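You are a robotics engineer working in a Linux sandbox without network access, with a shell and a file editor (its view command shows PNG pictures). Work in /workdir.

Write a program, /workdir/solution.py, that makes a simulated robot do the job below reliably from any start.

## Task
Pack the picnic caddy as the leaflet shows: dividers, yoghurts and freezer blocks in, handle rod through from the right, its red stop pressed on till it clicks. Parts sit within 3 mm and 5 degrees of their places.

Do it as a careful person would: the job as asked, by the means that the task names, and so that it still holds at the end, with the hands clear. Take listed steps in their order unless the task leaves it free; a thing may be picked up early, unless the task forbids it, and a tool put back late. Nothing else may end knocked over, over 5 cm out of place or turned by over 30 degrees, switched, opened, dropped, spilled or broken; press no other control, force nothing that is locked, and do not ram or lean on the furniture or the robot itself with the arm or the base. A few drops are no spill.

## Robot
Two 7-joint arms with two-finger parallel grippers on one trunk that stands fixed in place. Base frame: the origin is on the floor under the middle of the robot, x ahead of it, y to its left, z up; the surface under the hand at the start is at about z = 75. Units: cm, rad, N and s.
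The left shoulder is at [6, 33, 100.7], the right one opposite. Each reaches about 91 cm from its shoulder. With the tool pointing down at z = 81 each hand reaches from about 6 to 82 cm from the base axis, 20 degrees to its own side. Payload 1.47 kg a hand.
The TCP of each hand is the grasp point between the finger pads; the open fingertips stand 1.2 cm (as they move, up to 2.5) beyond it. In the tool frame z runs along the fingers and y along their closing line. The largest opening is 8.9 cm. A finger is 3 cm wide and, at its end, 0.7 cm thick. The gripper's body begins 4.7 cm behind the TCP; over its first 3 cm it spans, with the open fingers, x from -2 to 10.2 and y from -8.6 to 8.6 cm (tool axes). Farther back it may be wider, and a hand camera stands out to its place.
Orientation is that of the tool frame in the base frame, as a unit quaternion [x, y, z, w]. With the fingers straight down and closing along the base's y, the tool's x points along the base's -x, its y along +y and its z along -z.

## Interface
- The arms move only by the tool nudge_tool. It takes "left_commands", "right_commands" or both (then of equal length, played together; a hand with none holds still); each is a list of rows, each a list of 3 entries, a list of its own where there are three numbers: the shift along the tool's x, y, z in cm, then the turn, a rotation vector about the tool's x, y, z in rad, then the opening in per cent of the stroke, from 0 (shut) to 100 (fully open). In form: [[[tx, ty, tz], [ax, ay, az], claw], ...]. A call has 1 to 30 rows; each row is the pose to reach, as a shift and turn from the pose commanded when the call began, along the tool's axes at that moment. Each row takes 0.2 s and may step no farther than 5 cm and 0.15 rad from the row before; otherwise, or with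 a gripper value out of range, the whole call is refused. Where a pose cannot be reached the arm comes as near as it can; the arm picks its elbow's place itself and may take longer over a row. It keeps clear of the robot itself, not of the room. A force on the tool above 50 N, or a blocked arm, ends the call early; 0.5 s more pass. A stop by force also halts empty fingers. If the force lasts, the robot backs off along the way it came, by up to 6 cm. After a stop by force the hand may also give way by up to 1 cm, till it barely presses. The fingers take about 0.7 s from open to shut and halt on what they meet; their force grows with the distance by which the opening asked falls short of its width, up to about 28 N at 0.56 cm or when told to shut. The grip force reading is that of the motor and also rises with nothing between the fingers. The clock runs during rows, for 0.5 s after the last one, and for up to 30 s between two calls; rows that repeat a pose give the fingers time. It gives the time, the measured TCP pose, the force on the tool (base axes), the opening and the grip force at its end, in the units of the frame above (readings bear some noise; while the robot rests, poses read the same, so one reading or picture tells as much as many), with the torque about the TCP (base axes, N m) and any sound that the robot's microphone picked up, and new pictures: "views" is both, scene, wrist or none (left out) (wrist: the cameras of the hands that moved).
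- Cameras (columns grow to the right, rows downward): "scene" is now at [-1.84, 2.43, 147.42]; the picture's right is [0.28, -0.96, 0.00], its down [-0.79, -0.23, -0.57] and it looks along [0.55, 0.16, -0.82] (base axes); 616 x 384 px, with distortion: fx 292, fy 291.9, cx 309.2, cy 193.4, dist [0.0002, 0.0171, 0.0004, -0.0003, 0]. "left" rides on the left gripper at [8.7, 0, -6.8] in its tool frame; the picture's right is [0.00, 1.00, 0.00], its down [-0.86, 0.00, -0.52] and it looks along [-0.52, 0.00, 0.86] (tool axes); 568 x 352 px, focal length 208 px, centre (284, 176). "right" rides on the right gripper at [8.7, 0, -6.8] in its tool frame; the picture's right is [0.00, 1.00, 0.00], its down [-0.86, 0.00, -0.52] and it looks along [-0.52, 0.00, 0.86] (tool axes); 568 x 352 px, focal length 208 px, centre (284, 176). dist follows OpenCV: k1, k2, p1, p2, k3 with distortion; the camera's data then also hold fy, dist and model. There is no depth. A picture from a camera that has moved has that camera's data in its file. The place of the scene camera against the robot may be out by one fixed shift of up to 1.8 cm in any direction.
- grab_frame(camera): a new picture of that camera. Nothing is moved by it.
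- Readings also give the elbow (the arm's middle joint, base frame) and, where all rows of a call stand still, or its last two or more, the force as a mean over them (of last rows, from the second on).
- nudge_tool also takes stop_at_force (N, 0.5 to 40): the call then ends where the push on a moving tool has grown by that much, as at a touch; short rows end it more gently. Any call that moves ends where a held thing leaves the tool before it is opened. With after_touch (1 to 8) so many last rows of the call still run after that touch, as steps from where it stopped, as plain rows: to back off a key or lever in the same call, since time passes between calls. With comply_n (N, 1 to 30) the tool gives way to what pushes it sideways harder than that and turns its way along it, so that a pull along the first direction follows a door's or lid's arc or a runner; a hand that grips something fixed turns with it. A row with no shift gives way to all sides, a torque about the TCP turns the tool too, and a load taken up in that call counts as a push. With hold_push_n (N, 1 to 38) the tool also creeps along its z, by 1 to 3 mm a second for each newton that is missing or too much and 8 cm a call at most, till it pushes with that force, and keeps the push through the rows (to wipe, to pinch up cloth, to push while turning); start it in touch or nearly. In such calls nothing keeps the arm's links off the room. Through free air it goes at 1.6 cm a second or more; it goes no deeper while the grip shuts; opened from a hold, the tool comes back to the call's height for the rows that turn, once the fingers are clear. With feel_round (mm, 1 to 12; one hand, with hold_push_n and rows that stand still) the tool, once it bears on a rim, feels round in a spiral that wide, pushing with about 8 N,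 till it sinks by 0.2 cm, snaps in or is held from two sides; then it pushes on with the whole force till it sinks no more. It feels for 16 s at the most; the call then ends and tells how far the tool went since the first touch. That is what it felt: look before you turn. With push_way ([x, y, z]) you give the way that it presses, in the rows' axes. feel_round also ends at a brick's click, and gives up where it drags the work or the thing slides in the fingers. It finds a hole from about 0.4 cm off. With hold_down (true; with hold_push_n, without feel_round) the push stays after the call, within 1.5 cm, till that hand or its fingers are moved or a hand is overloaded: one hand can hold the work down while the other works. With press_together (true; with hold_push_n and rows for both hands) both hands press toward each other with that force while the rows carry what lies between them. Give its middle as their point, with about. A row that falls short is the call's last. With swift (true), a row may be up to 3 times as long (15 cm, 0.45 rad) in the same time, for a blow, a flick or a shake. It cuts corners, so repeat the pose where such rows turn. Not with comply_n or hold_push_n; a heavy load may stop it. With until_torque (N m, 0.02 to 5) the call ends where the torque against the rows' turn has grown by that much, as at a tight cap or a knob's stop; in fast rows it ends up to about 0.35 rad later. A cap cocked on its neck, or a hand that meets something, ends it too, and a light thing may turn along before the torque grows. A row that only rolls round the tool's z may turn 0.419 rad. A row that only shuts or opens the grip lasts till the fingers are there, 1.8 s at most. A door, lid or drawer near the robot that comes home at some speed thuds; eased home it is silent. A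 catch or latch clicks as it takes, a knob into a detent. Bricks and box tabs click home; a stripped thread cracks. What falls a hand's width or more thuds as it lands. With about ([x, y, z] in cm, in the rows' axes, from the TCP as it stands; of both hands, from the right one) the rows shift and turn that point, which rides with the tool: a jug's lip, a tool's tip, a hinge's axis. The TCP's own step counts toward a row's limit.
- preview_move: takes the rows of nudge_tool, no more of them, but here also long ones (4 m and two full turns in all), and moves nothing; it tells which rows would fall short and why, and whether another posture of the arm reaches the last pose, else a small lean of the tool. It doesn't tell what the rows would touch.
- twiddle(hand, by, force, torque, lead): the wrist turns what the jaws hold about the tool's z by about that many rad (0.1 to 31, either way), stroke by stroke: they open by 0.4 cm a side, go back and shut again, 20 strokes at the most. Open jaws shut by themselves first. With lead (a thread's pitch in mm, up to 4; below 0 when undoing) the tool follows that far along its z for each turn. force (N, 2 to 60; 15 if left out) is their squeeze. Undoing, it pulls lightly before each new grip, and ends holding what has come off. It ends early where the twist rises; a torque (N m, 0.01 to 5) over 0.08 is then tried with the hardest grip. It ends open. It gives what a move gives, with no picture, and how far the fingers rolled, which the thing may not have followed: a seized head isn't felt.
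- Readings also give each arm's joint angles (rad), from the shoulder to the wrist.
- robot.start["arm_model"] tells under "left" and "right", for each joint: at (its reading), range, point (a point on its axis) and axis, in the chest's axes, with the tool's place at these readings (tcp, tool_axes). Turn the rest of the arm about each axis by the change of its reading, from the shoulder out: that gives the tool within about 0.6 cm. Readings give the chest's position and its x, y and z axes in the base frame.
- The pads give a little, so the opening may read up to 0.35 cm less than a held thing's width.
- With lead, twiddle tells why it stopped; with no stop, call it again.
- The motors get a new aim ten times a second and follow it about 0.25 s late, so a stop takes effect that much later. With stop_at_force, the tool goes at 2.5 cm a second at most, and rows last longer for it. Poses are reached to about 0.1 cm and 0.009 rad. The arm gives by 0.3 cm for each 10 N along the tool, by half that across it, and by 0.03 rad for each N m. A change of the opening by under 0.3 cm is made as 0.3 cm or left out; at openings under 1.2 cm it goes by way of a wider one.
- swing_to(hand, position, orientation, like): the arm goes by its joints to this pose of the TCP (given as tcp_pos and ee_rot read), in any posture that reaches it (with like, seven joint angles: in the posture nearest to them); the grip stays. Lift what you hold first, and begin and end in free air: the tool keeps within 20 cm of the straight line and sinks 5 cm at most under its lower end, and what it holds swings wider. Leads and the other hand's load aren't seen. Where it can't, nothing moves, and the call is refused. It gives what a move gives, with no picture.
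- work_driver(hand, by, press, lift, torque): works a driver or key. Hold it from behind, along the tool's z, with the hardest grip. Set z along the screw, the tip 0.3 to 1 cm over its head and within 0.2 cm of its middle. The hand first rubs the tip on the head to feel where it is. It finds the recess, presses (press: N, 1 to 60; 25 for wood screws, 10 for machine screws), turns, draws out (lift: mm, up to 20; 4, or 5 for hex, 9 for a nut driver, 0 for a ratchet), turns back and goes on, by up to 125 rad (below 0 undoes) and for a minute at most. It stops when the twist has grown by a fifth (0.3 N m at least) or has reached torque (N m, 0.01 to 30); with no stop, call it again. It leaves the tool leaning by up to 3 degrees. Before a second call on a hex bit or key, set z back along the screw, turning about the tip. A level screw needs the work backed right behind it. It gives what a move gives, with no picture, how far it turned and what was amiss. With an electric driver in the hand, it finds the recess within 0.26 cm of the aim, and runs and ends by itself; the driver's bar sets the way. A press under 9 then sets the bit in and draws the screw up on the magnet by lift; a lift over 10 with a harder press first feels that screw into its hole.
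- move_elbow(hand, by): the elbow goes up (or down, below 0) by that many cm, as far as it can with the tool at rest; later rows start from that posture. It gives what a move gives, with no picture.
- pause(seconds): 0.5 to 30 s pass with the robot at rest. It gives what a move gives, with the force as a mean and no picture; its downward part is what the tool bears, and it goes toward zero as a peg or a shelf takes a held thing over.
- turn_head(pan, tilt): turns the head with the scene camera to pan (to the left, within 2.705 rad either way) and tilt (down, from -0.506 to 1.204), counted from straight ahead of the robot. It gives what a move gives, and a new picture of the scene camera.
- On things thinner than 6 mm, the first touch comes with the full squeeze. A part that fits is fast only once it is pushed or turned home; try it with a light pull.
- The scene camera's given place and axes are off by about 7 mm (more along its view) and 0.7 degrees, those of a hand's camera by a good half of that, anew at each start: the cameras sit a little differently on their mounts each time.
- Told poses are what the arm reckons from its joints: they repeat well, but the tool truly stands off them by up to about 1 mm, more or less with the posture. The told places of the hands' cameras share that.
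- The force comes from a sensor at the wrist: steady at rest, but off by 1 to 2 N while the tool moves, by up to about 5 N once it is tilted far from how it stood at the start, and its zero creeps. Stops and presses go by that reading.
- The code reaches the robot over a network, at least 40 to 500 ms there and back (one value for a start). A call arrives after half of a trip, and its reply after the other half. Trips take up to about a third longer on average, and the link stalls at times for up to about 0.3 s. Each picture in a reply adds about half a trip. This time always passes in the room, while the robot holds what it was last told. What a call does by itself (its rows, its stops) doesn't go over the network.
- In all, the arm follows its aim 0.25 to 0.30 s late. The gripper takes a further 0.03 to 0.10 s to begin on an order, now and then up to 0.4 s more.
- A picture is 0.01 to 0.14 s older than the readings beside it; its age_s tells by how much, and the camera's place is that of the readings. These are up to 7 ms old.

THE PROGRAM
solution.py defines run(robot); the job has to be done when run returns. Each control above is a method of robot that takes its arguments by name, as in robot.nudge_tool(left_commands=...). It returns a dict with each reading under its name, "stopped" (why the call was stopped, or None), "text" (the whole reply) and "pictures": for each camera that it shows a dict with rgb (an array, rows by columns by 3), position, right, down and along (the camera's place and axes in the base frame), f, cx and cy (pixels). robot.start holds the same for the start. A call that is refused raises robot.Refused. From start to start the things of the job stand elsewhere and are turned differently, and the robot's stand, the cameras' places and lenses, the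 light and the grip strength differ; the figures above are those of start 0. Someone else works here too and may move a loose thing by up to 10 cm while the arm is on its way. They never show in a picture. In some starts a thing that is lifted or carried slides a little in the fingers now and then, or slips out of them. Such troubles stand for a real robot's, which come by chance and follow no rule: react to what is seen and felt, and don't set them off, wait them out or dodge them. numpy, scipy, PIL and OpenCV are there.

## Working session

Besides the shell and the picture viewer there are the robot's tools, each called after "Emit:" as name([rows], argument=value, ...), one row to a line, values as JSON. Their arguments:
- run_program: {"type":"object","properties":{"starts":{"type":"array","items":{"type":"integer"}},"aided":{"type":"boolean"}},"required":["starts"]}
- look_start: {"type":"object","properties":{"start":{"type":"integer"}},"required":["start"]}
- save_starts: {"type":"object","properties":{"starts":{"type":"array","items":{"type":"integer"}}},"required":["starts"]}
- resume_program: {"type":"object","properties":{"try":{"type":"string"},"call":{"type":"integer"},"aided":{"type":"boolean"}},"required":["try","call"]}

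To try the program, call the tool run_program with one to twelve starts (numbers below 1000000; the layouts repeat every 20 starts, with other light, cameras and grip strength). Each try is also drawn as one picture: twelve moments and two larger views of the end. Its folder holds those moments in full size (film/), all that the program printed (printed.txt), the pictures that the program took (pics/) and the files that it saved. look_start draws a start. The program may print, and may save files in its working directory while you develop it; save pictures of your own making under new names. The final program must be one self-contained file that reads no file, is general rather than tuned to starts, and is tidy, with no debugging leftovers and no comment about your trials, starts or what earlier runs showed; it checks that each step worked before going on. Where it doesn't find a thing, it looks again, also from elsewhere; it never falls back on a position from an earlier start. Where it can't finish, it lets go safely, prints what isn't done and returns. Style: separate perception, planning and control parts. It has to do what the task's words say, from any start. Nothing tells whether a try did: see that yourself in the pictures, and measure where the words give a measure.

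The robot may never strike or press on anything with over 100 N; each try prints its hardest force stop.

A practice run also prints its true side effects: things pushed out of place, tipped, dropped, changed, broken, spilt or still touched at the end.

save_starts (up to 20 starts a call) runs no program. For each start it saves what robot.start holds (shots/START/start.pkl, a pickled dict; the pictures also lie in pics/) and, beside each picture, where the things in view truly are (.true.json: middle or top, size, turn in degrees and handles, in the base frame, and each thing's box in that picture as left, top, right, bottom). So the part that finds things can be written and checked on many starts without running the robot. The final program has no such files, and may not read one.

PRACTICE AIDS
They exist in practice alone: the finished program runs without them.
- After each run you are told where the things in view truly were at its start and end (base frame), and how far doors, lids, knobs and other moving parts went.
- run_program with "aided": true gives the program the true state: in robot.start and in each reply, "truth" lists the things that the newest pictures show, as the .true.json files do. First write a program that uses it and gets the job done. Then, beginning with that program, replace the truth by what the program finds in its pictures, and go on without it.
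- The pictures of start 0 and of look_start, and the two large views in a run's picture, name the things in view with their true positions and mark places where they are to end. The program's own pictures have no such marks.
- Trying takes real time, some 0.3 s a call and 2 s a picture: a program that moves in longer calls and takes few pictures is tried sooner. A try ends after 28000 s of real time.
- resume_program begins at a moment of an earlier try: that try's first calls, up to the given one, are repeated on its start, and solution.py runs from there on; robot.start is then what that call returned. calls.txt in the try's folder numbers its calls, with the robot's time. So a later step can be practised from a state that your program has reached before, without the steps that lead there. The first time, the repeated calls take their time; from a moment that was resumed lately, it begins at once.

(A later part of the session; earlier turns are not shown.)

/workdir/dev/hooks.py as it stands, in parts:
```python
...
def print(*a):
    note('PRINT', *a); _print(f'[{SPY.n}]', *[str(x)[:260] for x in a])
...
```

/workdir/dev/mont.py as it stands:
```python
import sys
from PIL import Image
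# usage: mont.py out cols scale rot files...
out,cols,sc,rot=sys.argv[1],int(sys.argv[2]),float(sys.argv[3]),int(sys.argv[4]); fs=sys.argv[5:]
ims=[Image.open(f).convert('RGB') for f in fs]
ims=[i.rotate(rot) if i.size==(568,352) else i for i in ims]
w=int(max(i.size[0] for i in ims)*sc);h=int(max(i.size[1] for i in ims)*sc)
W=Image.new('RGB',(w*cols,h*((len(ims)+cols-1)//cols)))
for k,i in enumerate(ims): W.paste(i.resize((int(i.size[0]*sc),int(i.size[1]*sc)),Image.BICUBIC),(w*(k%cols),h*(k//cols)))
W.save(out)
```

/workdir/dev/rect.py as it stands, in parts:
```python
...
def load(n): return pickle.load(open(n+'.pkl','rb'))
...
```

```bash
cd /workdir && cat src/h_job.py; cat dev/r3.py; ls runs
```

```text
# ======================================================================================
# The job
# ======================================================================================

ATTEMPTS = 6
LEVEL, ACROSS_THE_ROD = [0, 1], [1, 2]
GOOD_FIT = 0.65


class Job:
    """The leaflet's steps. Each can be taken up again from whatever state the table is in."""

    def __init__(self, robot):
        self.table = Table()
        self.pilot = Pilot(robot, self.table)

    def steps(self):
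        return ([('find the kit', self.survey), ('turn the label to the front', self.square_caddy)]
                + [(f'put in the {kind}', partial(self.put_divider, kind, place)) for kind, place in DIVIDERS]
                + [(f'put in the {kind}', partial(self.put_item, kind, place)) for kind, place in ITEMS]
                + [('check the packing', self.inspect), ('thread the rod', self.put_rod),
                   ('press the stop on', self.put_stop)])

    def do(self):
        """Take the steps in order; gives the names of those that aren't done."""
        steps = self.steps()
        while steps and self.attempt(*steps[0]):
            steps.pop(0)
        self.finish()
        return [name for name, _ in steps]

    def attempt(self, name, step):
        for count in range(ATTEMPTS):
            try:
                if count:
                    self.recover()
                step()
                return True
            except (Trouble, self.pilot.robot.Refused) as trouble:
                print(f'{name}: {trouble}')
        return False

    def survey(self):
        pilot, table = self.pilot, self.table
        views = pilot.look('scene', *HANDS)
        for view in views:
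            balance_white(view)
        table.sketch(views)
        views = []
        for hand, tray, shares in (('right', 1, (0.0, 0.3)), ('left', 0, (0.15, 0.65))):
            spot = table.trays[tray].pose[:3, 3]
            views += pilot.circle(hand, *(spot + share * (table.caddy.pose[:3, 3] - spot) for share in shares))
            pilot.park(hand)
        table.calibrate(views, *pilot.look('scene'))

    def recover(self):
        """After trouble: see what the hands still hold, raise them, and find whatever has moved."""
        pilot, table = self.pilot, self.table
        if not table.parts:
            return
        for hand in HANDS:
            part = table.held_by(hand)
            if part and not pilot.holds(hand):
                table.forget(part, pilot.tools)
        for hand in HANDS:
            pilot.go(hand, pilot.above(hand, pilot.tools[hand]))
        table.review(pilot.look('scene', *HANDS))
        self.search()

    def search(self):
        """Look for missing parts: first where they were last seen, then all over the table."""
        pilot, table = self.pilot, self.table
        free = [hand for hand in HANDS if not table.held_by(hand)]
        for spot in table.clues + [body.pose[:3, 3] for body in (table.caddy, *table.trays)]:
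            if table.missing():
                hand = min(free, key=lambda hand: np.linalg.norm(spot - SHOULDERS[hand]))
                views = pilot.circle(hand, spot, spot)
                table.review(views)
                table.add_missing(views)
                table.add_missing(views, fallen=True)
        table.clues = []

    def square_caddy(self):
        pilot, table, caddy = self.pilot, self.table, self.table.caddy
        if stands_square(table):
            return
        goal = square_place(table)
        cost, way, poses = plan_turn(table, goal, 2.8)
        if cost > TOO_HARD:
            raise Trouble('no hand can turn the caddy')
        pilot.park(OTHER[way.hand])
        pilot.pick(way, 2.8)
        pilot.travel(way.hand, thinned([pilot.tools[way.hand]] + [frame @ way.grip for frame in poses], 2.0))
        pilot.set_down(caddy, goal)
        caddy.pose, caddy.carrier = goal, None
        pilot.grip(way.hand, way.opening)
        pilot.go(way.hand, pilot.above(way.hand, pilot.tools[way.hand]))
        table.track(pilot.look(way.hand, 'scene'), caddy)

    def spare(self, kind):
        """The parts of a kind to choose from: one that has strayed from the trays goes first."""
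        if not self.table.spare(kind):
            self.search()
        parts = self.table.spare(kind)
        if not parts:
            raise Trouble(f'no {kind} was found')
        return [part for part in parts if floor_under(part.at(), self.table.trays) == TABLE_TOP] or parts

    def fetch(self, kind, place):
        """Get a part into a hand that reaches its place; gives the part, and its pose in that place."""
        pilot, table = self.pilot, self.table
        places = equivalents(kind, place)
        part = next((part for part in table.of_kind(kind) if holder(part)), None)
        if not part:
            targets = [table.caddy.pose @ place for place in places]
            cost, way = plan_pick(table, self.spare(kind), targets)
            if cost > TOO_HARD and 'divider' not in kind:
                cost, way = plan_pick(table, [self.bring_halfway(kind)], targets)
            if cost > 2 * TOO_HARD:
                raise Trouble(f'there is no way to take the {kind} to its place')
            if 'divider' not in kind:
                pilot.park(OTHER[way.hand])
            pilot.pick(way)
            part = way.part
        return part, min(places, key=lambda place: delivery_effort(table, part.carrier, pilot.holding(part, place)))

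    def bring_halfway(self, kind):
        """Set a part down where the other hand can take it on."""
        pilot, table = self.pilot, self.table
        parts = self.spare(kind)
        spots = halfway_spots(table, parts[0])
        if not spots:
            raise Trouble(f'there is no room to hand the {kind} over')
        hand, part, _, _ = way = plan_pick(table, parts, spots)[1]
        pilot.park(OTHER[hand])
        pilot.pick(way)
        spot = min(spots, key=lambda spot: effort(hand, spot @ way.grip, 10)
                   + tightness(room_for(spot @ way.grip, way.opening, table.obstacles())))
        pilot.fly(hand, pilot.above(hand, spot @ inverse(part.pose)))
        pilot.set_down(part, spot)
        pilot.let_go(part)
        return part

    def put_divider(self, kind, place):
        pilot, table = self.pilot, self.table
        if table.seated(kind, place, 1):
            return
        part, place = self.fetch(kind, place)
        hand, hover = part.carrier, shift(z=WALL_TOP - FLOOR_TOP + 0.35) @ place
        pilot.fly(hand, pilot.above(hand, pilot.holding(part, place @ turn(Z, 18 * (kind == 'long divider')))))
        x = place[0, 3] + 2.0 * SIDES[hand] * (kind == 'long divider')
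        pilot.watch(OTHER[hand], (x + 19 * SIDES[hand], -19, 25), (x, 0, 6))
        table.track(pilot.look(*HANDS), table.caddy, part)
        # The long divider only just fits between the gables: it goes down askew and is turned square below.
        near = shift(z=0.9) @ hover @ turn(Z, 18 * (kind == 'long divider'))
        if pilot.feel(hand, pilot.holding(part, near), 6, 0.5):
            raise Trouble('it met something over the caddy')
        if kind == 'long divider':
            pilot.align(part, near, LEVEL, 0.15, 1)
            pilot.feel(hand, pilot.holding(part, hover), 6, 0.5)
        for _ in range(4):
            pilot.align(part, hover, LEVEL, 0.07, 4)
            floor = pilot.holding(part, place)[2, 3]
            below = moved(pilot.tools[hand], (floor - 0.4 - pilot.tools[hand][2, 3]) * Z)
            pilot.feel(hand, below, 5, 0.17)
            if 0.3 < pilot.tools[hand][2, 3] - floor < 2.0:
                pilot.feel(hand, below, 12, 0.12)
            if pilot.tools[hand][2, 3] - floor < 0.3:
                break
            pilot.go(hand, moved(pilot.tools[hand], (pilot.holding(part, hover) - pilot.tools[hand])[2, 3] * Z), 0.5)
        else:
            raise Trouble('it does not go into its grooves')
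        pilot.let_go(part)
        part.pose = place
        table.track(pilot.look(*HANDS), table.caddy, part)
        if not table.seated(kind, place, 1):
            raise Trouble('it does not sit in its place')

    def put_item(self, kind, place):
        pilot, table = self.pilot, self.table
        if not table.seated(kind, place, 4):
            part, place = self.fetch(kind, place)
            hand, before = part.carrier, part.pose
            pilot.fly(hand, pilot.above(hand, pilot.holding(part, place)))
            table.track(pilot.look(hand), table.caddy, part)
            ends = [part.shape.low * Z, part.shape.high * Z]
            if np.abs(apply(before, ends) - apply(part.pose, ends)).max() < 0.25:
                part.pose = before
            self.stand_in(part, place)
        for _ in range(3):
            if table.seated(kind, place, GOOD_FIT):
                return
            part = table.seated(kind, place, 4)
            if not part:
                raise Trouble('it does not stand in its compartment')
            way = plan_pick(table, [part], [table.caddy.pose @ place])[1]
            pilot.pick(way, 0.6)
            self.stand_in(part, place)
        if not table.seated(kind, place, 1):
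            raise Trouble('it does not stand in the middle of its compartment')

    def stand_in(self, part, place):
        pilot, hand = self.pilot, part.carrier
        pilot.set_down(part, self.table.caddy.pose @ place)
        pilot.let_go(part)
        self.table.track(pilot.look(hand), part)

    def inspect(self):
        """Look at the packed caddy from all sides, and put right whatever is off its place."""
        pilot, table = self.pilot, self.table
        middle = table.caddy.pose[:3, 3]
        hand = min(HANDS, key=lambda hand: np.linalg.norm(middle - SHOULDERS[hand]))
        pilot.park(OTHER[hand])
        table.review(pilot.circle(hand, middle, middle))
        for kind, place in ITEMS:
            self.put_item(kind, place)

    def put_rod(self):
        pilot, table, caddy = self.pilot, self.table, self.table.caddy
        rod = self.spare('rod')[0]
        way = min(easiest(table, 'right', rod, [rod_grip(5.5, 180)]), easiest(table, 'left', rod, [rod_grip(-4.5, 0)]),
                  key=lambda option: option[0] + 0.3 * (option[1].hand == 'left'))[1]
        pilot.park(OTHER[way.hand])
        pilot.pick(way)
        if rod.carrier == 'left':
            meeting = caddy.pose @ shift(2 + max(0, caddy.pose[1, 3] - 15), -4, 20) @ turn(Y, 90)
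            pilot.fly('left', pilot.above('left', meeting @ inverse(rod.pose)))
            pilot.take_over(rod, 'right', rod_grip(ROD_NECK - 1.8, 180))
        pilot.fly('right', pilot.holding(rod, rod_place(CADDY_HALF_LENGTH + 3)))
        pilot.watch('left', (11, -18, 28), (15, 0, 13))
        self.thread(rod, CADDY_HALF_LENGTH, CADDY_HALF_LENGTH - 3)
        pilot.align(rod, rod_place(CADDY_HALF_LENGTH - 3), ACROSS_THE_ROD, 0.15, 1)
        ahead = inverse(rod.pose)[2, 3] - ROD_TIP
        pilot.feel('right', pilot.holding(rod, rod_place(CADDY_HALF_LENGTH + 2.7 - ahead)), 9, 0.5)
        pilot.take_over(rod, 'left', rod_grip(ROD_TIP + 4.5, 0))
        pilot.watch('right', (12, -21, 24), (-5, 0, 12))
        self.thread(rod, -GABLE_INSIDE, ROD_HOME[0, 3] + ROD_TIP - 0.5)
        pilot.let_go(rod, WIDTHS['rod'] + 1.5)
        table.track(pilot.look(*HANDS), caddy, rod)
        if not table.seated('rod', ROD_HOME, 1.3):
            raise Trouble('it is not all the way in')

    def thread(self, rod, face, end):
        """Bring the rod's tip through the hole in a gable's face, toward an end; both are given by their x."""
        pilot, hand = self.pilot, rod.carrier
        for _ in range(4):
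            pilot.align(rod, rod_place(face + 0.6), ACROSS_THE_ROD, 0.1, 4)
            pilot.feel(hand, pilot.holding(rod, rod_place(end)), 5, 0.17)
            if (pilot.located(rod) @ shift(z=ROD_TIP))[0, 3] < end + 0.9:
                return
            pilot.go(hand, pilot.holding(rod, rod_place(face + 0.6)), 0.5)
        raise Trouble('its tip does not go through the hole')

    def put_stop(self):
        pilot, table, caddy = self.pilot, self.table, self.table.caddy
        stop = self.spare('stop')[0]
        way = easiest(table, 'left', stop, [turn(Z, yaw) @ STOP_GRIP for yaw in range(0, 360, 15)])[1]
        stop.pose = stop.pose @ way.grip @ inverse(STOP_GRIP)
        pilot.pick(way._replace(grip=STOP_GRIP))
        pilot.fly('left', pilot.holding(stop, stop_place(4)))
        pilot.align(stop, stop_place(2.5), ACROSS_THE_ROD, 0.1, 2)
        self.bear_on('right', ROD_END)
        pilot.clicked = False
        for _ in range(4):
            pilot.align(stop, stop_place(1.5), ACROSS_THE_ROD, 0.06, 3)
            pilot.feel('left', pilot.holding(stop, stop_place(-0.3)), 6, 0.12)
            if pilot.located(stop)[0, 3] > STOP_HOME[0, 3] - 0.45:
                break
            pilot.go('left', pilot.holding(stop, stop_place(1.5)), 0.5)
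        else:
            raise Trouble('it does not go onto the rod')
        pilot.let_go(stop, WIDTHS['stop'] + 1.5, -4 * caddy.pose[:3, 0] + 2 * Z)
        stop_end = stop.pose[0, 3] - 0.9
        self.bear_on('left', -stop_end)
        self.press()

    def bear_on(self, hand, distance):
        """Set the side of the shut fingers against the end of the handle that is this far from the middle."""
        pilot, side = self.pilot, -SIDES[hand]
        touch = self.table.caddy.pose @ pointing((side * (distance + PAD_HALF_WIDTH), 0, HOLE_HEIGHT + 1.0), 90 + 90 * side)
        pilot.grip(hand, 0)
        pilot.fly(hand, touch @ shift(1.3))
        if not pilot.feel(hand, touch @ shift(-0.6), 2.5, 0.1):
            raise Trouble(f'the {hand} hand does not meet the end of the handle')

    def press(self):
        """Press stop and rod together between the hands till the stop clicks."""
        pilot, way = self.pilot, 0.0
        while not pilot.clicked and way < 3.5 and max(np.linalg.norm(pilot.force(hand)) for hand in HANDS) < 41:
            if pilot.advance_both(0.15):
                way = 0.0
                break
            way += 0.15
        pilot.advance_both(-way - 1.2)
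        if not pilot.clicked:
            raise Trouble('it did not click')

    def finish(self):
        for hand in HANDS:
            self.pilot.park(hand)


def run(robot):
    undone = Job(robot).do()
    print('Not done: ' + '; '.join(undone) if undone else 'The caddy is packed.')

def run(robot):
    arms = Arms(robot); arms.asked['left'] = 0
    a = arms.tools['left']; top = moved(a, 0.6 * Z)
    def truth():
        r = robot.grab_frame(camera='left')
        return [(t['centre'], t['yaw'], t['tilt']) for t in r['truth'] if 'picnic' in t['name'] or 'short' in t['name'] and t['centre'][1] < 20]
    for mode in ('own', 'round'):
        for al, lat in ((0.2, 0), (-0.2, 0), (0, 0.2), (0.15, -0.15)):
            p = top @ shift(al, lat); arms.go('left', moved(arms.tools['left'], (top - arms.tools['left'])[2, 3] * Z), 0.7); arms.go('left', p)
            hit = arms.feel('left', p @ shift(z=1.1), 3, 0.1)
            q = [(inverse(top) @ arms.tools['left'])[:3, 3]]; t0 = arms.state['clock']
            if hit and mode == 'round':
                arms.send('left', [np.eye(4)] * 2, hold_push_n=4, feel_round=3); q.append((inverse(top) @ arms.tools['left'])[:3, 3]); q.append(arms.state['stopped'][30:80])
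            elif hit:
                for r in (0.12, 0.21, 0.3):
                    pts = np.vstack([np.zeros((2, 3)), ring(r, 0, int(r * 55)), [[r, 0, 0]], np.zeros((1, 3))])
                    arms.send('left', [pose(x) for x in pts], hold_push_n=3.5); q.append((inverse(top) @ arms.tools['left'])[:3, 3])
                    if q[-1][2] > q[0][2] + 0.35: break
            _print(mode, al, lat, hit, *q, round(arms.state['clock'] - t0), arms.force('left'), truth())
002_start14
003_start14
004_start14
005_start14
006_start16
007_start14
008_start14
009_start14
010_start14
011_start0
011_start10
011_start11
011_start13
011_start15
011_start16
011_start18
011_start19
011_start2
011_start4
011_start6
011_start7
012_start0
012_start14
012_start2
012_start5
013_start14
014_start0
015_start0
016_start14
```

```bash
cd /workdir && tail -40 runs/012_start5/notes.txt | cut -c1-260; echo ------; tail -32 runs/012_start2/notes.txt | cut -c1-260
```

```text
241 542   see r | orange yoghurt s0.97 d0.09/0.0 err[-0.02  0.01  0.07] tilt 0
243 546   feel right 7 False short [0.   0.01 0.01] [ 0.  -0.1  0.1]
244 547   grip right orange yoghurt asked 4.32 got 4.73 18.7
247 553   see r | caddy s0.91 d0.08/0.1 err[-0.02 -0.07  0.06] tilt 0 | orange yoghurt@r s0.89 d0.09/0.5 err[-0.07  0.11  0.14] tilt 0
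250 564   feel right 5 False short [-0.06  0.06  0.01] [-0.1 -0.1 -1.3]
251 567   feel right 4 True short [-0.03  0.08  1.07] [ 0.  -0.2  0.3]
251 567   rest orange yoghurt in caddy [ 8.52 -2.84  5.6 ] [-0.  0.  1.] 0.89
254 570   see r | orange yoghurt s0.73 d0.10/0.0 err[0.02 0.08 0.03] tilt 0
254 570 STEP check the packing
263 596   see l+l+l+l | caddy s0.98 d0.07/0.1 err[ 0.05 -0.07  0.06] tilt 0
263 596   see l+l+l+l | freezer block s0.94 d0.03/0.1 err[ 0.05 -0.05  0.06] tilt 0 | freezer block s0.95 d0.07/0.1 err[-0.02 -0.01  0.06] tilt 0 | grape yoghurt s0.85 d0.02/0.1 err[ 0.06 -0.12  0.02] tilt 0 | grape yoghurt s0.79 d0.06/0.1 err[ 0.04 -0.06  0.0
263 596 STEP thread the rod
272 622   see r | rod s0.81 d1.44/0.5 err[-0.12  0.07 -0.97] tilt 90
274 627   feel right 7 False short [0.05 0.05 0.3 ] [-0.9 -2.2  5.1]
275 628   grip right rod asked 0 got 1.36 28.0
282 646   see l+r | caddy s0.98 d0.10/0.2 err[ 0.15 -0.04  0.06] tilt 0 | rod@r s0.62 d0.12/1.2 err[-0.05 -0.07 -0.89] tilt 88
285 649   see l+r | caddy s0.99 d0.05/0.1 err[ 0.1  -0.04  0.05] tilt 0 | rod@r s0.57 d0.07/1.6 err[ 0.02 -0.1  -0.85] tilt 87
288 652   see l+r | caddy s0.98 d0.04/0.0 err[ 0.08 -0.    0.04] tilt 0 | rod@r s0.68 d0.06/0.5 err[-0.01 -0.07 -0.76] tilt 85
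291 655   see l+r | caddy s0.99 d0.02/0.0 err[ 0.08 -0.02  0.03] tilt 0 | rod@r s0.60 d0.04/0.2 err[ 0.   -0.05 -0.83] tilt 85
292 659   feel right 5 True short [-0.34 -3.03  0.04] [ 0.  -0.8 -0.1]
295 660   see l+r | caddy s0.99 d0.01/0.0 err[ 0.08 -0.02  0.03] tilt 0 | rod@r s0.63 d0.05/0.1 err[-0.03 -0.05 -0.88] tilt 86
298 663   see l+r | caddy s0.99 d0.03/0.0 err[ 0.1  -0.04  0.02] tilt 0 | rod@r s0.56 d0.06/0.3 err[-0.02  0.01 -0.84] tilt 85
299 667   feel right 5 True short [-0.34 -2.91 -0.08] [-0.2 -0.4 -0.4]
302 669   see l+r | caddy s0.92 d0.07/0.1 err[0.1  0.04 0.02] tilt 0 | rod@r s0.68 d0.08/0.7 err[-0.04 -0.06 -0.74] tilt 85
305 672   see l+r | caddy s0.91 d0.02/0.1 err[0.09 0.02 0.02] tilt 0 | rod@r s0.61 d0.01/0.2 err[ 0.02 -0.14 -0.75] tilt 86
306 676   feel right 5 True short [-0.33 -3.04 -0.03] [-0.1 -0.2 -0.2]
309 678   see l+r | caddy s0.95 d0.03/0.0 err[ 0.1  -0.05  0.01] tilt 0 | rod@r s0.57 d0.04/0.1 err[-0.01 -0.03 -0.85] tilt 86
312 680   see l+r | caddy s0.96 d0.00/0.0 err[ 0.1  -0.04  0.01] tilt 0 | rod@r s0.59 d0.01/0.0 err[-0.02 -0.02 -0.85] tilt 86
313 686   feel right 5 True short [-0.23 -1.85  0.07] [ 0.2 -1.   0.1]
314 688 PRINT thread the rod: its tip does not go through the hole
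314 688 RECOVER
319 690   see s+l+r | caddy s0.96 d0.03/0.1 err[ 0.07 -0.05  0.01] tilt 0
319 690   see s+l+r | freezer block s0.92 d0.18/0.8 err[-0.08 -0.12  0.04] tilt 0 | freezer block s0.63 d0.20/0.5 err[-0.16 -0.11 -0.  ] tilt 0 | grape yoghurt s0.81 d0.20/0.0 err[-0.16 -0.13 -0.04] tilt 0 | grape yoghurt s0.65 d0.25/0.0 err[-0.25 -0.17  0.01]
319 690 PRINT thread the rod: no rod was found
319 690 RECOVER
324 696   see s+l+r | caddy s0.95 d0.05/0.1 err[ 0.03 -0.07  0.04] tilt 0
324 696   see s+l+r | freezer block s0.92 d0.04/0.2 err[-0.14 -0.15  0.1 ] tilt 0 | freezer block s0.66 d0.02/0.1 err[-0.2  -0.13  0.01] tilt 0 | grape yoghurt s0.89 d0.02/0.0 err[-0.2  -0.16 -0.03] tilt 0 | grape yoghurt s0.66 d0.02/0.0 err[-0.29 -0.19  0.04]
324 696 FORGET long divider [49.    0.29 78.11]
332 718   see l+l+l+l | caddy s0.92 d0.05/0.1 err[ 0.06 -0.05  0.06] tilt 0
332 718   see l+l+l+l | freezer block s0.94 d0.15/0.6 err[ 0.05 -0.07  0.12] tilt 0 | freezer block s0.93 d0.14/0.9 err[-0.03 -0.05  0.05] tilt 0 | grape yoghurt s0.83 d0.13/0.0 err[-0.06 -0.04  0.01] tilt 0 | grape yoghurt s0.87 d0.20/0.0 err[-0.08 -0.08  0.0
------
256 553   feel left 4 True short [0.07 0.04 1.04] [-0.1  0.1 -0.3]
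256 553   rest orange yoghurt in caddy [-8.52 -2.84  5.6 ] [-0.  0.  1.] 0.89
259 556   see l | orange yoghurt s0.80 d0.12/0.0 err[ 0.   -0.07  0.08] tilt 0
259 556 STEP put in the orange yoghurt
259 556   plan orange yoghurt 1.48 left [ 48.9  -19.01  80.35] yaw 93 open 6.35 1.5s
260 560 PRINT put in the orange yoghurt: the arms are in each other's way
260 560 RECOVER
265 562   see s+l+r | caddy s0.94 d0.01/0.2 err[0.01 0.05 0.1 ] tilt 0
265 562   see s+l+r | freezer block s0.90 d0.13/1.1 err[-0.05  0.05  0.11] tilt 0 | freezer block s0.98 d0.06/0.1 err[0.02 0.05 0.04] tilt 0 | grape yoghurt s0.92 d0.08/0.1 err[-0.05  0.12  0.09] tilt 0 | grape yoghurt s0.77 d0.28/0.0 err[-0.19 -0.07  0.12] ti
265 562   plan orange yoghurt 1.79 left [ 48.87 -19.01  80.34] yaw 93 open 6.35 1.6s
266 568 PRINT put in the orange yoghurt: the arms are in each other's way
266 568 RECOVER
271 570   see s+l+r | caddy s0.94 d0.03/0.1 err[0.02 0.08 0.11] tilt 0
271 570   see s+l+r | freezer block s0.89 d0.02/0.0 err[-0.05  0.05  0.12] tilt 0 | freezer block s0.99 d0.02/0.4 err[0.03 0.05 0.03] tilt 0 | grape yoghurt s0.91 d0.04/0.0 err[-0.07  0.13  0.1 ] tilt 0 | grape yoghurt s0.80 d0.05/0.0 err[-0.22 -0.08  0.15] ti
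271 570   plan orange yoghurt 1.82 left [ 48.86 -19.01  80.34] yaw 93 open 6.35 1.5s
272 575 PRINT put in the orange yoghurt: the arms are in each other's way
272 575 RECOVER
277 578   see s+l+r | caddy s0.94 d0.02/0.1 err[0.04 0.09 0.11] tilt 0
277 578   see s+l+r | freezer block s0.88 d0.02/0.1 err[-0.06  0.06  0.13] tilt 0 | freezer block s0.99 d0.03/0.2 err[0.03 0.04 0.03] tilt 0 | grape yoghurt s0.92 d0.03/0.0 err[-0.07  0.14  0.11] tilt 0 | grape yoghurt s0.77 d0.02/0.0 err[-0.22 -0.08  0.17] ti
277 578   plan orange yoghurt 1.85 left [ 48.86 -19.01  80.33] yaw 93 open 6.35 1.4s
278 583 PRINT put in the orange yoghurt: the arms are in each other's way
278 583 RECOVER
283 585   see s+l+r | caddy s0.94 d0.02/0.1 err[0.06 0.1  0.12] tilt 0
283 585   see s+l+r | freezer block s0.90 d0.02/0.1 err[-0.06  0.05  0.13] tilt 0 | freezer block s0.99 d0.02/0.3 err[0.03 0.04 0.02] tilt 0 | grape yoghurt s0.90 d0.03/0.0 err[-0.08  0.14  0.12] tilt 0 | grape yoghurt s0.82 d0.03/0.0 err[-0.23 -0.09  0.18] ti
283 585   plan orange yoghurt 1.87 left [ 48.87 -19.    80.33] yaw 93 open 6.35 1.6s
284 591 PRINT put in the orange yoghurt: the arms are in each other's way
284 591 RECOVER
289 593   see s+l+r | caddy s0.97 d0.02/0.1 err[0.08 0.11 0.12] tilt 0
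289 593   see s+l+r | freezer block s0.86 d0.02/0.0 err[-0.06  0.05  0.13] tilt 0 | freezer block s0.99 d0.02/0.1 err[0.04 0.04 0.02] tilt 0 | grape yoghurt s0.93 d0.03/0.0 err[-0.08  0.15  0.12] tilt 0 | grape yoghurt s0.81 d0.04/0.0 err[-0.25 -0.1   0.2 ] ti
289 593   plan orange yoghurt 1.91 left [ 48.87 -19.    80.32] yaw 93 open 6.35 1.5s
290 599 PRINT put in the orange yoghurt: the arms are in each other's way
291 604 PRINT Not done: put in the orange yoghurt; put in the orange yoghurt; check the packing; thread the rod; press the stop on
```

```bash
cd /workdir && ls runs/012_start5 | head -20; ls runs/012_start5 | wc -l; cat dev/lib1.py; python -c "
import json;d=json.load(open('shots/5/pics/000_scene.true.json')) if __import__('os').path.exists('shots/5/pics/000_scene.true.json') else None
print(json.dumps(d)[:3000])"
```

```text
calls.txt
film
film.png
log.txt
notes.txt
o0005.jpg
o0007.jpg
o0009.jpg
o0011.jpg
o0016.jpg
o0018.jpg
o0020.jpg
o0022.jpg
o0025.jpg
o0028.jpg
o0036.jpg
o0037.jpg
o0039.jpg
o0040.jpg
o0042.jpg
223
import glob, json, pickle, sys, time
exec(''.join(open(f).read() for f in sorted(glob.glob('/workdir/src/*.py'))))
np.set_printoptions(precision=2, suppress=True, linewidth=200)
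KINDS = {'picnic caddy': 'caddy', 'short divider': 'short divider', 'long divider': 'long divider', 'freezer block': 'freezer block',
         'grape yoghurt': 'grape yoghurt', 'orange yoghurt': 'orange yoghurt', 'handle rod': 'rod', 'red end stop': 'stop'}
def true_bodies(s):
    T = json.load(open(f'/workdir/shots/{s % 20}/pics/000_scene.true.json'))['things']
    L = [t for t in T if 'long div' in t['name']][0]; I = [t for t in T if 'sealed' in t['name'] or 'freezer' in t['name']]
    B = [Body('tray', flat(*L['centre'][:2], 75, L['yaw']) @ shift(y=-8)), Body('tray', flat(*np.mean([t['centre'][:2] for t in I], 0), 75, I[0]['yaw']))]
    for t in T:
        k = [v for n, v in KINDS.items() if n in t['name']]
        if k:
            c = list(t['centre'])
            if k[0] == 'caddy': c[2] = 75
            B.append(Body(k[0], flat(*c, t['yaw']) if k[0] != 'rod' else flat(*c, L['yaw']) @ turn(Y, 90)))
    return B
def new_mounts():
    m = {hand: Mount(spreads(0.4, 0.4, 0.5, 0.6, 0.6, 0.6)) for hand in HANDS}
    m['scene'] = Mount(spreads(1.2, 1.2, 1.2, 0.8, 0.8, 0.8)); return m
def start_views(s, mounts):
    st = pickle.load(open(f'/workdir/shots/{s}/start.pkl', 'rb'))
    class R: start = st
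    a = Arms(R)
    return [View(c, st['pictures'][c], mounts[c], a.tools, a.openings) for c in ('scene', 'left', 'right')], a
def load_view(f, mounts, with_error=False):
    d = pickle.load(open(f, 'rb'))
    t = d['told']
    pic = dict(rgb=cv2.imdecode(d['rgb'], 1), position=t[:3, 3], right=t[:3, 0], down=t[:3, 1], along=t[:3, 2], f=d['focal'][0], fy=d['focal'][1], cx=d['centre'][0] + .5, cy=d['centre'][1] + .5)
    if with_error: mounts[d['cam']].error = d['error']
    v = View(d['cam'], pic, mounts[d['cam']], d['tools'], d['openings']); v.d = d
    return v
def labels(view, bodies, step=2):
    """ray cast: index of body per sampled pixel, and the hit point in the body's frame"""
    px = np.stack(np.meshgrid(np.arange(0, view.size[0], step), np.arange(0, view.size[1], step)), -1)
    rays = view.rays(px.reshape(-1, 2)); eye = view.camera[:3, 3]
    best = np.full(len(rays), 1e9); lab = np.full(len(rays), -1); hit = np.zeros((len(rays), 3))
    for i, (sol, fr) in enumerate([(b.shape, b.at(view.tools)) for b in bodies] + view.grippers):
        back = inverse(fr); e = apply(back, eye); r = rays @ back[:3, :3].T
        idx = np.nonzero(sol.may_block(e, e + 200 * r))[0]
        if not len(idx): continue
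        rate = (r[idx].astype('f4') @ sol.normals).reshape(len(idx), *sol.planes.shape[:2]); rate[rate == 0] = 1e-9
        cr = -(sol.planes[..., :3] @ e + sol.planes[..., 3]) / rate
        en = np.where(rate < 0, cr, 0).max(2); lv = np.where(rate > 0, cr, 1e9).min(2)
        t = np.where(lv > en, en, 1e9).min(1); w = t < best[idx]
        best[idx[w]] = t[w]; lab[idx[w]] = i if i < len(bodies) else -2; hit[idx[w]] = e + r[idx[w]] * t[w, None]
    return lab.reshape(px.shape[:2]), hit.reshape(*px.shape[:2], 3), px
def draw(view, bodies, s=2):
    im = cv2.resize(view.rgb[..., ::-1], None, fx=s, fy=s, interpolation=cv2.INTER_CUBIC).copy()
    for b in bodies:
        t = Trace(view, b, [o for o in bodies if o is not b])
        if len(t.points):
            for p in t.place()[1]: cv2.circle(im, tuple(np.round(((p + .5) * s - .5) * 8).astype(int)), 6, (0, 255, 0), -1, cv2.LINE_AA, 3)
    return im if view.name == 'scene' else im[::-1, ::-1]
{"time_s": 0.0, "things": [{"name": "wooden picnic caddy", "centre": [49.0, 0.0, 82.8], "size": [24.3, 12.5, 15.7], "yaw": -95.0, "tilt": 0, "foot_top_z": [75.0, 90.7], "box": [249, 164, 337, 214]}, {"name": "short divider", "centre": [41.8, 38.0, 77.8], "size": [11.4, 0.5, 4.8], "yaw": -90.0, "tilt": 0, "foot_top_z": [75.4, 80.2], "box": [143, 216, 190, 228]}, {"name": "short divider", "centre": [41.8, 23.2, 77.8], "size": [11.4, 0.5, 4.8], "yaw": -90.0, "tilt": 0, "foot_top_z": [75.4, 80.2], "box": [197, 212, 239, 224]}, {"name": "short divider", "centre": [36.8, 38.0, 77.8], "size": [11.4, 0.5, 4.8], "yaw": -90.0, "tilt": 0, "foot_top_z": [75.4, 80.2], "box": [138, 231, 187, 243]}, {"name": "long divider", "centre": [46.6, 30.6, 77.8], "size": [22.8, 0.5, 4.8], "yaw": -90.0, "tilt": 0, "foot_top_z": [75.4, 80.2], "box": [154, 199,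 235, 214]}, {"name": "handle rod", "centre": [31.4, 30.6, 77.0], "size": [2.3, 2.3, 27.0], "yaw": -74.0, "tilt": 90, "foot_top_z": [75.9, 78.1], "box": [136, 246, 238, 261]}, {"name": "sealed grape yoghurt", "centre": [42.4, -18.9, 80.3], "size": [4.6, 4.6, 9.8], "yaw": -88.0, "tilt": 0, "foot_top_z": [75.4, 85.2], "box": [350, 185, 369, 214]}, {"name": "sealed grape yoghurt", "centre": [42.7, -26.5, 80.3], "size": [4.6, 4.6, 9.8], "yaw": -88.0, "tilt": 0, "foot_top_z": [75.4, 85.2], "box": [374, 183, 395, 212]}, {"name": "sealed grape yoghurt", "centre": [43.0, -34.1, 80.3], "size": [4.6, 4.6, 9.8], "yaw": -88.0, "tilt": 0, "foot_top_z": [75.4, 85.2], "box": [398, 181, 421, 209]}, {"name": "blue freezer block", "centre": [43.3, -41.7, 80.2], "size": [4.4, 4.4, 9.7], "yaw": -88.0, "tilt": 0, "foot_top_z": [75.4, 85.1], "box": [418, 181, 446, 208]}, {"name": "sealed orange yoghurt", "centre": [33.2, -19.2, 80.3], "size": [4.6, 4.6, 9.8], "yaw": -88.0, "tilt": 0, "foot_top_z": [75.4, 85.2], "box": [357, 213, 378, 242]}, {"name": "sealed orange yoghurt", "centre": [33.5, -26.8, 80.3], "size": [4.6, 4.6, 9.8], "yaw": -88.0, "tilt": 0, "foot_top_z": [75.4, 85.2], "box": [382, 209, 406, 238]}, {"name": "sealed orange yoghurt", "centre": [33.8, -34.4, 80.3], "size": [4.6, 4.6, 9.8], "yaw": -88.0, "tilt": 0, "foot_top_z": [75.4, 85.2], "box": [407, 207, 434, 236]}, {"name": "blue freezer block", "centre": [34.1, -42.0, 80.2], "size": [4.4, 4.4, 9.7], "yaw": -88.0, "tilt": 0, "foot_top_z": [75.4, 85.1], "box": [429, 206, 460, 234]}, {"name": "red end stop", "centre": [36.4, 23.2, 76.3], "size": [2.3, 2.3, 1.8], "yaw": -90.0, "tilt": 0, "foot_top_z": [75.4, 77.2], "box": [214, 233, 222, 242]}, {"name": "right caddy tray", "centre": [38.3, -30.5, 75.6], "size": [30.0, 21.0, 1.2],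 "yaw": -88.0, "tilt": 0, "foot_top_z": [75.0, 76.2], "box": [342, 186, 457, 256]}]}
```

```bash
cd /workdir && head -5 runs/012_start5/notes.txt | cut -c1-900; python dev/mont.py m0.png 2 0.7 0 runs/012_start5/o0272.jpg runs/012_start5/o0281.jpg runs/012_start5/o0282.jpg runs/012_start5/o0291.jpg; sed -n '/^26[4-9] /,/^28[0-2] /p' runs/012_start5/log.txt | cut -c1-220
```

```text
0 0 STEP find the kit
25 56 calibrated [] caddy [49.04  0.  ] -96 | caddy err[0.04 0.   0.05] tilt 0 | freeze err[-0.02 -0.05  0.03] tilt 0 | freeze err[-0.   -0.02  0.05] tilt 0 | grape  err[ 0.   -0.02  0.05] tilt 0 | grape  err[ 0.03 -0.06  0.03] tilt 0 | grape  err[ 0.01 -0.05  0.04] tilt 0 | orange err[ 0.03 -0.1   0.04] tilt 0 | orange err[ 0.08 -0.12  0.06] tilt 0 | orange err[ 0.01 -0.07  0.05] tilt 0 | long d err[-0.   -0.03 -0.02] tilt 0 | short  err[ 0.04 -0.02  0.02] tilt 0 | short  err[0.05 0.04 0.  ] tilt 0 | short  err[ 0.05  0.05 -0.01] tilt 0 | rod err[ 0.02  0.02 -0.1 ] tilt 90 | stop err[-0.02  0.02 -0.03] tilt 0
25 56 STEP turn the label to the front
25 56 STEP put in the short divider
25 56   plan short divider 0.66 left [41.84 23.18 77.82] yaw 90 open 2.2 0.1s
264 nudge_tool 602.6 {} ('L', 15, [43.4, 24.05, 102.18], [3.38, 38.79, 129.81], 0.459, 5.12, [-0.1, 0.5, 0.0]) 
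265 nudge_tool 605.5 {} ('L', 10, [40.01, 38.94, 104.02], [-1.81, 46.7, 126.0], -0.62, 5.12, [0.0, 0.5, 0.0]) 
266 move_elbow 607.1 {'hand': 'left', 'by': 4.3664379515832366} ('L', 0, [40.03, 38.91, 104.03], [-2.6, 37.31, 128.91], -0.885, 5.12, [0.0, 0.7, 0.0]) 
267 nudge_tool 608.6 {} ('R', 2, [40.02, -38.72, 104.0], [0.71, -22.3, 128.01], -1.333, 3.04, [-0.2, -0.1, 0.2]) 
268 nudge_tool 614.7 {} ('R', 25, [34.38, 4.2, 89.13], [-5.89, -8.89, 113.62], 0.935, 3.04, [-0.1, 0.0, 0.4]) 
269 move_elbow 616.7 {'hand': 'right', 'by': 16.748502379307297} ('R', 0, [34.34, 4.24, 89.2], [6.61, -23.3, 128.8], 1.524, 3.04, [-0.1, -0.2, 0.2]) 
270 nudge_tool 620.4 {} ('R', 14, [31.71, 24.79, 82.43], [5.7, -7.01, 115.2], 2.34, 3.04, [-0.1, 0.3, 0.8]) 
271 move_elbow 622.1 {'hand': 'right', 'by': 5.026208373877196} ('R', 0, [31.71, 24.76, 82.39], [13.29, -10.82, 119.11], 2.644, 3.04, [-0.2, -0.1, 0.2]) 
273 nudge_tool 624.3 {} ('R', 3, [31.35, 25.17, 80.02], [12.69, -9.6, 117.91], 2.632, 3.04, [-0.3, 0.0, 0.3]) 
274 nudge_tool 626.6 {'stop_at_force': 7} ('R', 7, [31.33, 25.27, 77.88], [10.31, -7.9, 116.21], 2.527, 3.04, [-0.9, -2.2, 5.1]) 
275 nudge_tool 628.4 {} ('R', 2, [31.27, 25.36, 77.91], [10.31, -7.9, 116.21], 2.529, 1.36, [-0.6, -0.6, 5.3]) 
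276 nudge_tool 630.4 {} ('R', 5, [31.23, 25.26, 80.13], [9.4, -8.1, 116.7], 2.512, 1.36, [-0.3, -0.1, 0.0]) 
277 nudge_tool 636.0 {} ('R', 23, [46.35, -33.81, 90.34], [7.48, -43.99, 128.28], 1.993, 1.36, [-0.2, -0.3, -0.1]) 
278 move_elbow 637.5 {'hand': 'right', 'by': 3.1934012646295287} ('R', 0, [46.31, -33.73, 90.27], [7.2, -37.99, 130.02], 1.803, 1.36, [-0.2, -0.3, -0.1]) 
279 nudge_tool 642.1 {} ('L', 18, [40.28, 7.22, 101.91], [2.5, 37.4, 129.92], -1.655, 5.12, [-0.4, 0.5, 0.0]) 
280 nudge_tool 645.5 {} ('L', 12, [40.34, -12.43, 100.86], [9.88, 26.89, 129.6], -2.18, 5.12, [-0.3, 0.7, 0.0]) 
```

View /workdir/m0.png

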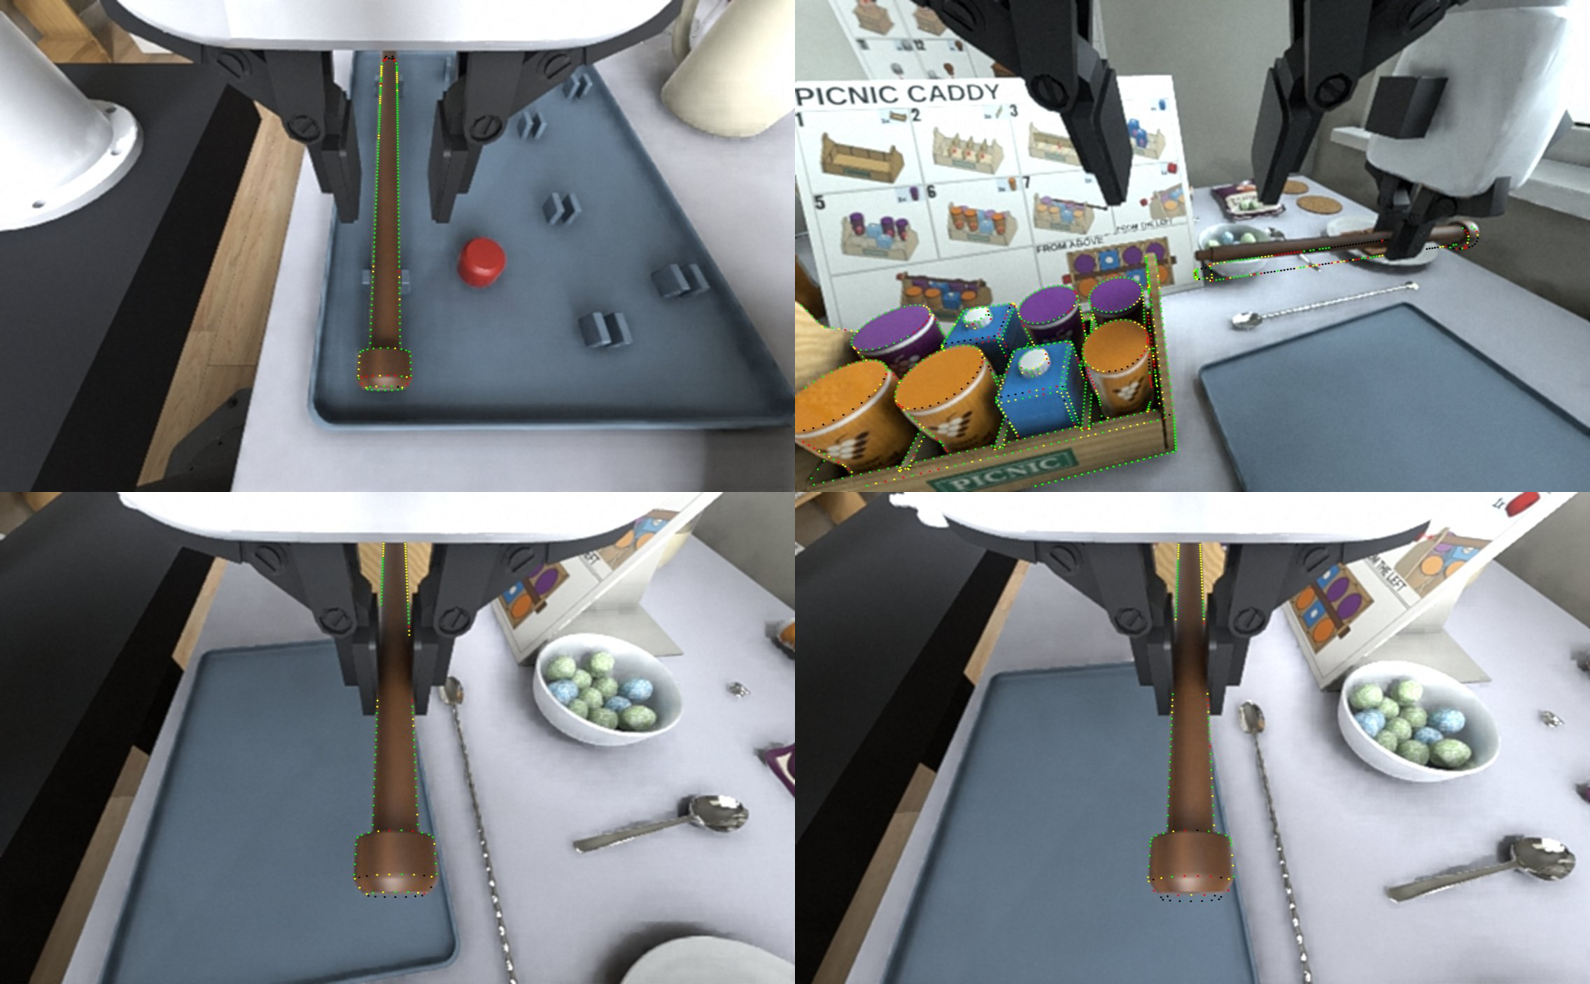

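```bash
cd /workdir && grep -n "turn\|grip .* caddy" runs/012_start0/notes.txt | head -4 | cut -c1-200; sed -n '/^3[0-9] /p' runs/012_start0/log.txt | cut -c1-170 | head -8; awk '$1>=84 && $1<=112' runs/012_start0/notes.txt | cut -c1-200; awk '$1>=90 && $1<=99' runs/012_start0/log.txt | cut -c1-170; cat dev/p2.py
```

```text
3:25 46 STEP turn the label to the front
4:25 46   turn 0.39 left [ 0.   -5.84  5.18] to [45.5  17.98]
7:31 68   grip left caddy asked 0 got 0.81 28.1
30 nudge_tool 66.2 {'stop_at_force': 7} ('L', 7, [50.08, 21.65, 80.19], [17.2, 30.1, 128.09], -0.63, 2.99, [-0.1, -0.1, -0.4]) 
31 nudge_tool 67.7 {} ('L', 2, [50.06, 21.64, 80.3], [17.09, 30.1, 128.1], -0.627, 0.81, [-0.3, -0.4, -0.4]) 
32 nudge_tool 69.3 {} ('L', 5, [50.05, 21.68, 83.03], [15.4, 30.49, 128.8], -0.621, 0.81, [-0.3, 0.2, -4.2]) 
33 nudge_tool 74.2 {} ('L', 21, [41.01, 23.27, 83.13], [7.89, 32.39, 130.4], 1.031, 0.81, [0.2, 0.1, -3.8]) 
34 nudge_tool 77.1 {} ('L', 11, [39.63, 17.99, 82.89], [8.1, 31.51, 130.4], 1.96, 0.81, [0.3, -0.3, -4.0]) 
35 nudge_tool 78.1 {} ('L', 2, [39.71, 18.16, 82.87], [8.1, 31.51, 130.4], 1.957, 0.81, [0.1, 0.1, -4.2]) 
36 nudge_tool 79.5 {'stop_at_force': 5} ('L', 4, [39.62, 18.14, 81.26], [9.3, 31.19, 130.18], 1.972, 0.81, [0.1, -0.2, -3.9]) 
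37 nudge_tool 82.3 {'stop_at_force': 4} ('L', 17, [39.69, 18.13, 80.3], [10.2, 30.97, 130.09], 1.979, 0.81, [0.4, -0.2, -2.9]) STOP
86 154   see l+r | caddy s0.97 d0.01/0.0 err[0.05 0.02 0.11] tilt 0 | short divider@l s0.98 d0.07/1.0 err[0.03 0.   0.06] tilt 0
88 162   feel left 5 True short [0.07 0.   0.47] [0.1 0.  0.4]
88 162   rest short divider in caddy [0.02 0.04 3.16] [-0.01  0.02  1.  ] 0.98
92 165   see l+r | caddy s0.98 d0.04/0.0 err[0.09 0.02 0.12] tilt 0 | short divider s0.89 d0.09/0.2 err[ 0.   -0.    0.07] tilt 0
92 165 STEP put in the short divider
92 165   plan short divider 0.65 left [37.73 58.55 77.8 ] yaw -90 open 2.2 0.0s
95 173   see l | short divider s1.00 d0.09/0.2 err[0.03 0.06 0.  ] tilt 0
97 176   feel left 7 False short [ 0.   -0.04 -0.07] [ 0.1 -0.2 -0.3]
98 177   grip left short divider asked 0 got 0.48 26.5
103 186   see l+r | caddy s0.99 d0.02/0.0 err[0.11 0.04 0.11] tilt 0 | short divider@l s0.97 d0.09/0.5 err[ 0.11 -0.01  0.13] tilt 0
104 189   feel left 6 False short [-0.02  0.07  0.03] [ 0.1  0.  -0.6]
106 189   see l+r | caddy s0.98 d0.02/0.1 err[0.11 0.05 0.11] tilt 0 | short divider@l s0.96 d0.08/0.7 err[0.13 0.07 0.05] tilt 0
109 191   see l+r | caddy s0.99 d0.01/0.0 err[0.11 0.06 0.11] tilt 0 | short divider@l s0.98 d0.12/1.5 err[0.05 0.04 0.1 ] tilt 0
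112 192   see l+r | caddy s0.98 d0.01/0.0 err[0.11 0.05 0.11] tilt 0 | short divider@l s0.88 d0.10/1.7 err[0.1  0.05 0.29] tilt 2
90 nudge_tool 164.9 {} ('L', 5, [45.52, 18.45, 84.67], [11.58, 30.91, 129.92], 0.326, 1.29, [0.1, -0.2, -0.5]) 
93 nudge_tool 166.6 {} ('L', 2, [45.52, 18.45, 84.64], [11.58, 30.91, 129.92], 0.326, 2.21, [0.1, -0.3, -0.7]) 
94 nudge_tool 172.7 {} ('L', 27, [37.72, 58.54, 84.39], [9.79, 36.19, 130.09], 0.909, 2.21, [0.0, -0.2, -0.6]) 
96 nudge_tool 173.8 {} ('L', 2, [37.75, 58.49, 83.36], [10.7, 36.4, 129.91], 0.878, 2.21, [0.0, -0.2, -0.3]) 
97 nudge_tool 175.8 {'stop_at_force': 7} ('L', 7, [37.74, 58.42, 80.74], [12.51, 36.9, 129.5], 0.86, 2.21, [0.1, -0.2, -0.3]) 
98 nudge_tool 177.2 {} ('L', 2, [37.73, 58.42, 80.73], [12.51, 36.9, 129.5], 0.86, 0.48, [0.1, 0.0, -0.1]) 
99 nudge_tool 178.8 {} ('L', 5, [37.65, 58.47, 83.28], [10.48, 36.39, 129.9], 0.899, 0.48, [0.0, -0.2, -0.6]) 
exec(open('/workdir/dev/lib1.py').read())
for s in map(int, sys.argv[1:]):
    T=Table(); B=true_bodies(s); T.trays=B[:2]; T.caddy=[b for b in B if b.kind=='caddy'][0]; T.parts=[b for b in B[2:] if b.kind!='caddy']
    for p in T.parts: p.pose=T.squared(p)
    t0=time.time(); goal=square_place(T); d,a=gap(goal,T.caddy.pose); out=f'{s} a{a:.0f}'
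    if not stands_square(T):
        c,w,poses=plan_turn(T,goal,2.8); out+=f' T{c:.1f}{w.hand[0]}'; T.caddy.pose=goal
    out+=f' {T.caddy.pose[:2,3].round(0)} {(inverse(T.frame)@T.caddy.pose)[:2,3].round(0)}:'
    for kind,place in DIVIDERS+ITEMS:
        tg=[T.caddy.pose@p for p in equivalents(kind,place)]
        c,w=plan_pick(T,T.spare(kind),tg)
        if c>TOO_HARD:
            sp=halfway_spots(T,T.spare(kind)[0])
            if not sp: out+=' NOSPOT'
            else:
                c1,w=plan_pick(T,T.spare(kind),sp); spot=min(sp,key=lambda spot: effort(w.hand, spot @ w.grip, 10)+tightness(room_for(spot @ w.grip, w.opening, T.obstacles(w.part))))
                out+=f' R'; T.rest(w.part,spot); c,w=plan_pick(T,[w.part],tg)
        if 'orange' in kind: out+=f' {w.hand[0]}{c:.1f}/{room_for(tg[0]@w.grip,release_opening(kind),T.obstacles(w.part)):.2f}/{w.grip[2,3]:.1f}/{lean_and_yaw(w.grip)[1]:.0f}'
        elif c>1: out+=f' {kind[:5]}{c:.1f}'
        T.rest(w.part,tg[0])
    C=T.caddy.pose; meeting = C @ shift(2 + max(0, C[1, 3] - 15), -4, 20) @ turn(Y, 90)
    st=[strain('left',meeting@rod_grip(-4.5,0)),strain('right',meeting@shift(-3)@rod_grip(ROD_NECK-1.8,180)),strain('right',C@rod_place(15)@rod_grip(ROD_NECK-1.8,180)),strain('right',C@rod_place(-9)@rod_grip(ROD_NECK-1.8,180)),
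        strain('left',C@rod_place(-9)@rod_grip(ROD_TIP+4.5,0)),strain('left',C@stop_place(4)@STOP_GRIP),strain('right',C@pointing((15,0,15),180)),strain('left',C@pointing((-15.7,0,15),0)),
        strain('left',T.of_kind('rod')[0].pose@rod_grip(-4.5,0)), strain('left',flat(*T.of_kind('stop')[0].pose[:3,3],100)@STOP_GRIP)]
    st+=[min(c+strain(h,t) for c,t in outlooks(*apply(C,[e,g]))) for h,e,g in (('right',(13,-19,25),(-5.7,0,6)),('right',(25,-19,25),(5.7,0,6)),('left',(11,-18,28),(15,0,13)),('right',(12,-21,24),(-5,0,12)))]
    print(out,np.round(st[-4:],1),'rod',np.round([easiest(T,h,T.of_kind('rod')[0],[g])[0] for h,g in (('right',rod_grip(5.5,180)),('left',rod_grip(-4.5,0)))],1),'stop',round(easiest(T,'left',T.of_kind('stop')[0],[turn(Z, yaw) @ STOP_GRIP for yaw in range(0, 360, 15)])[0],1),round(time.time()-t0))
```

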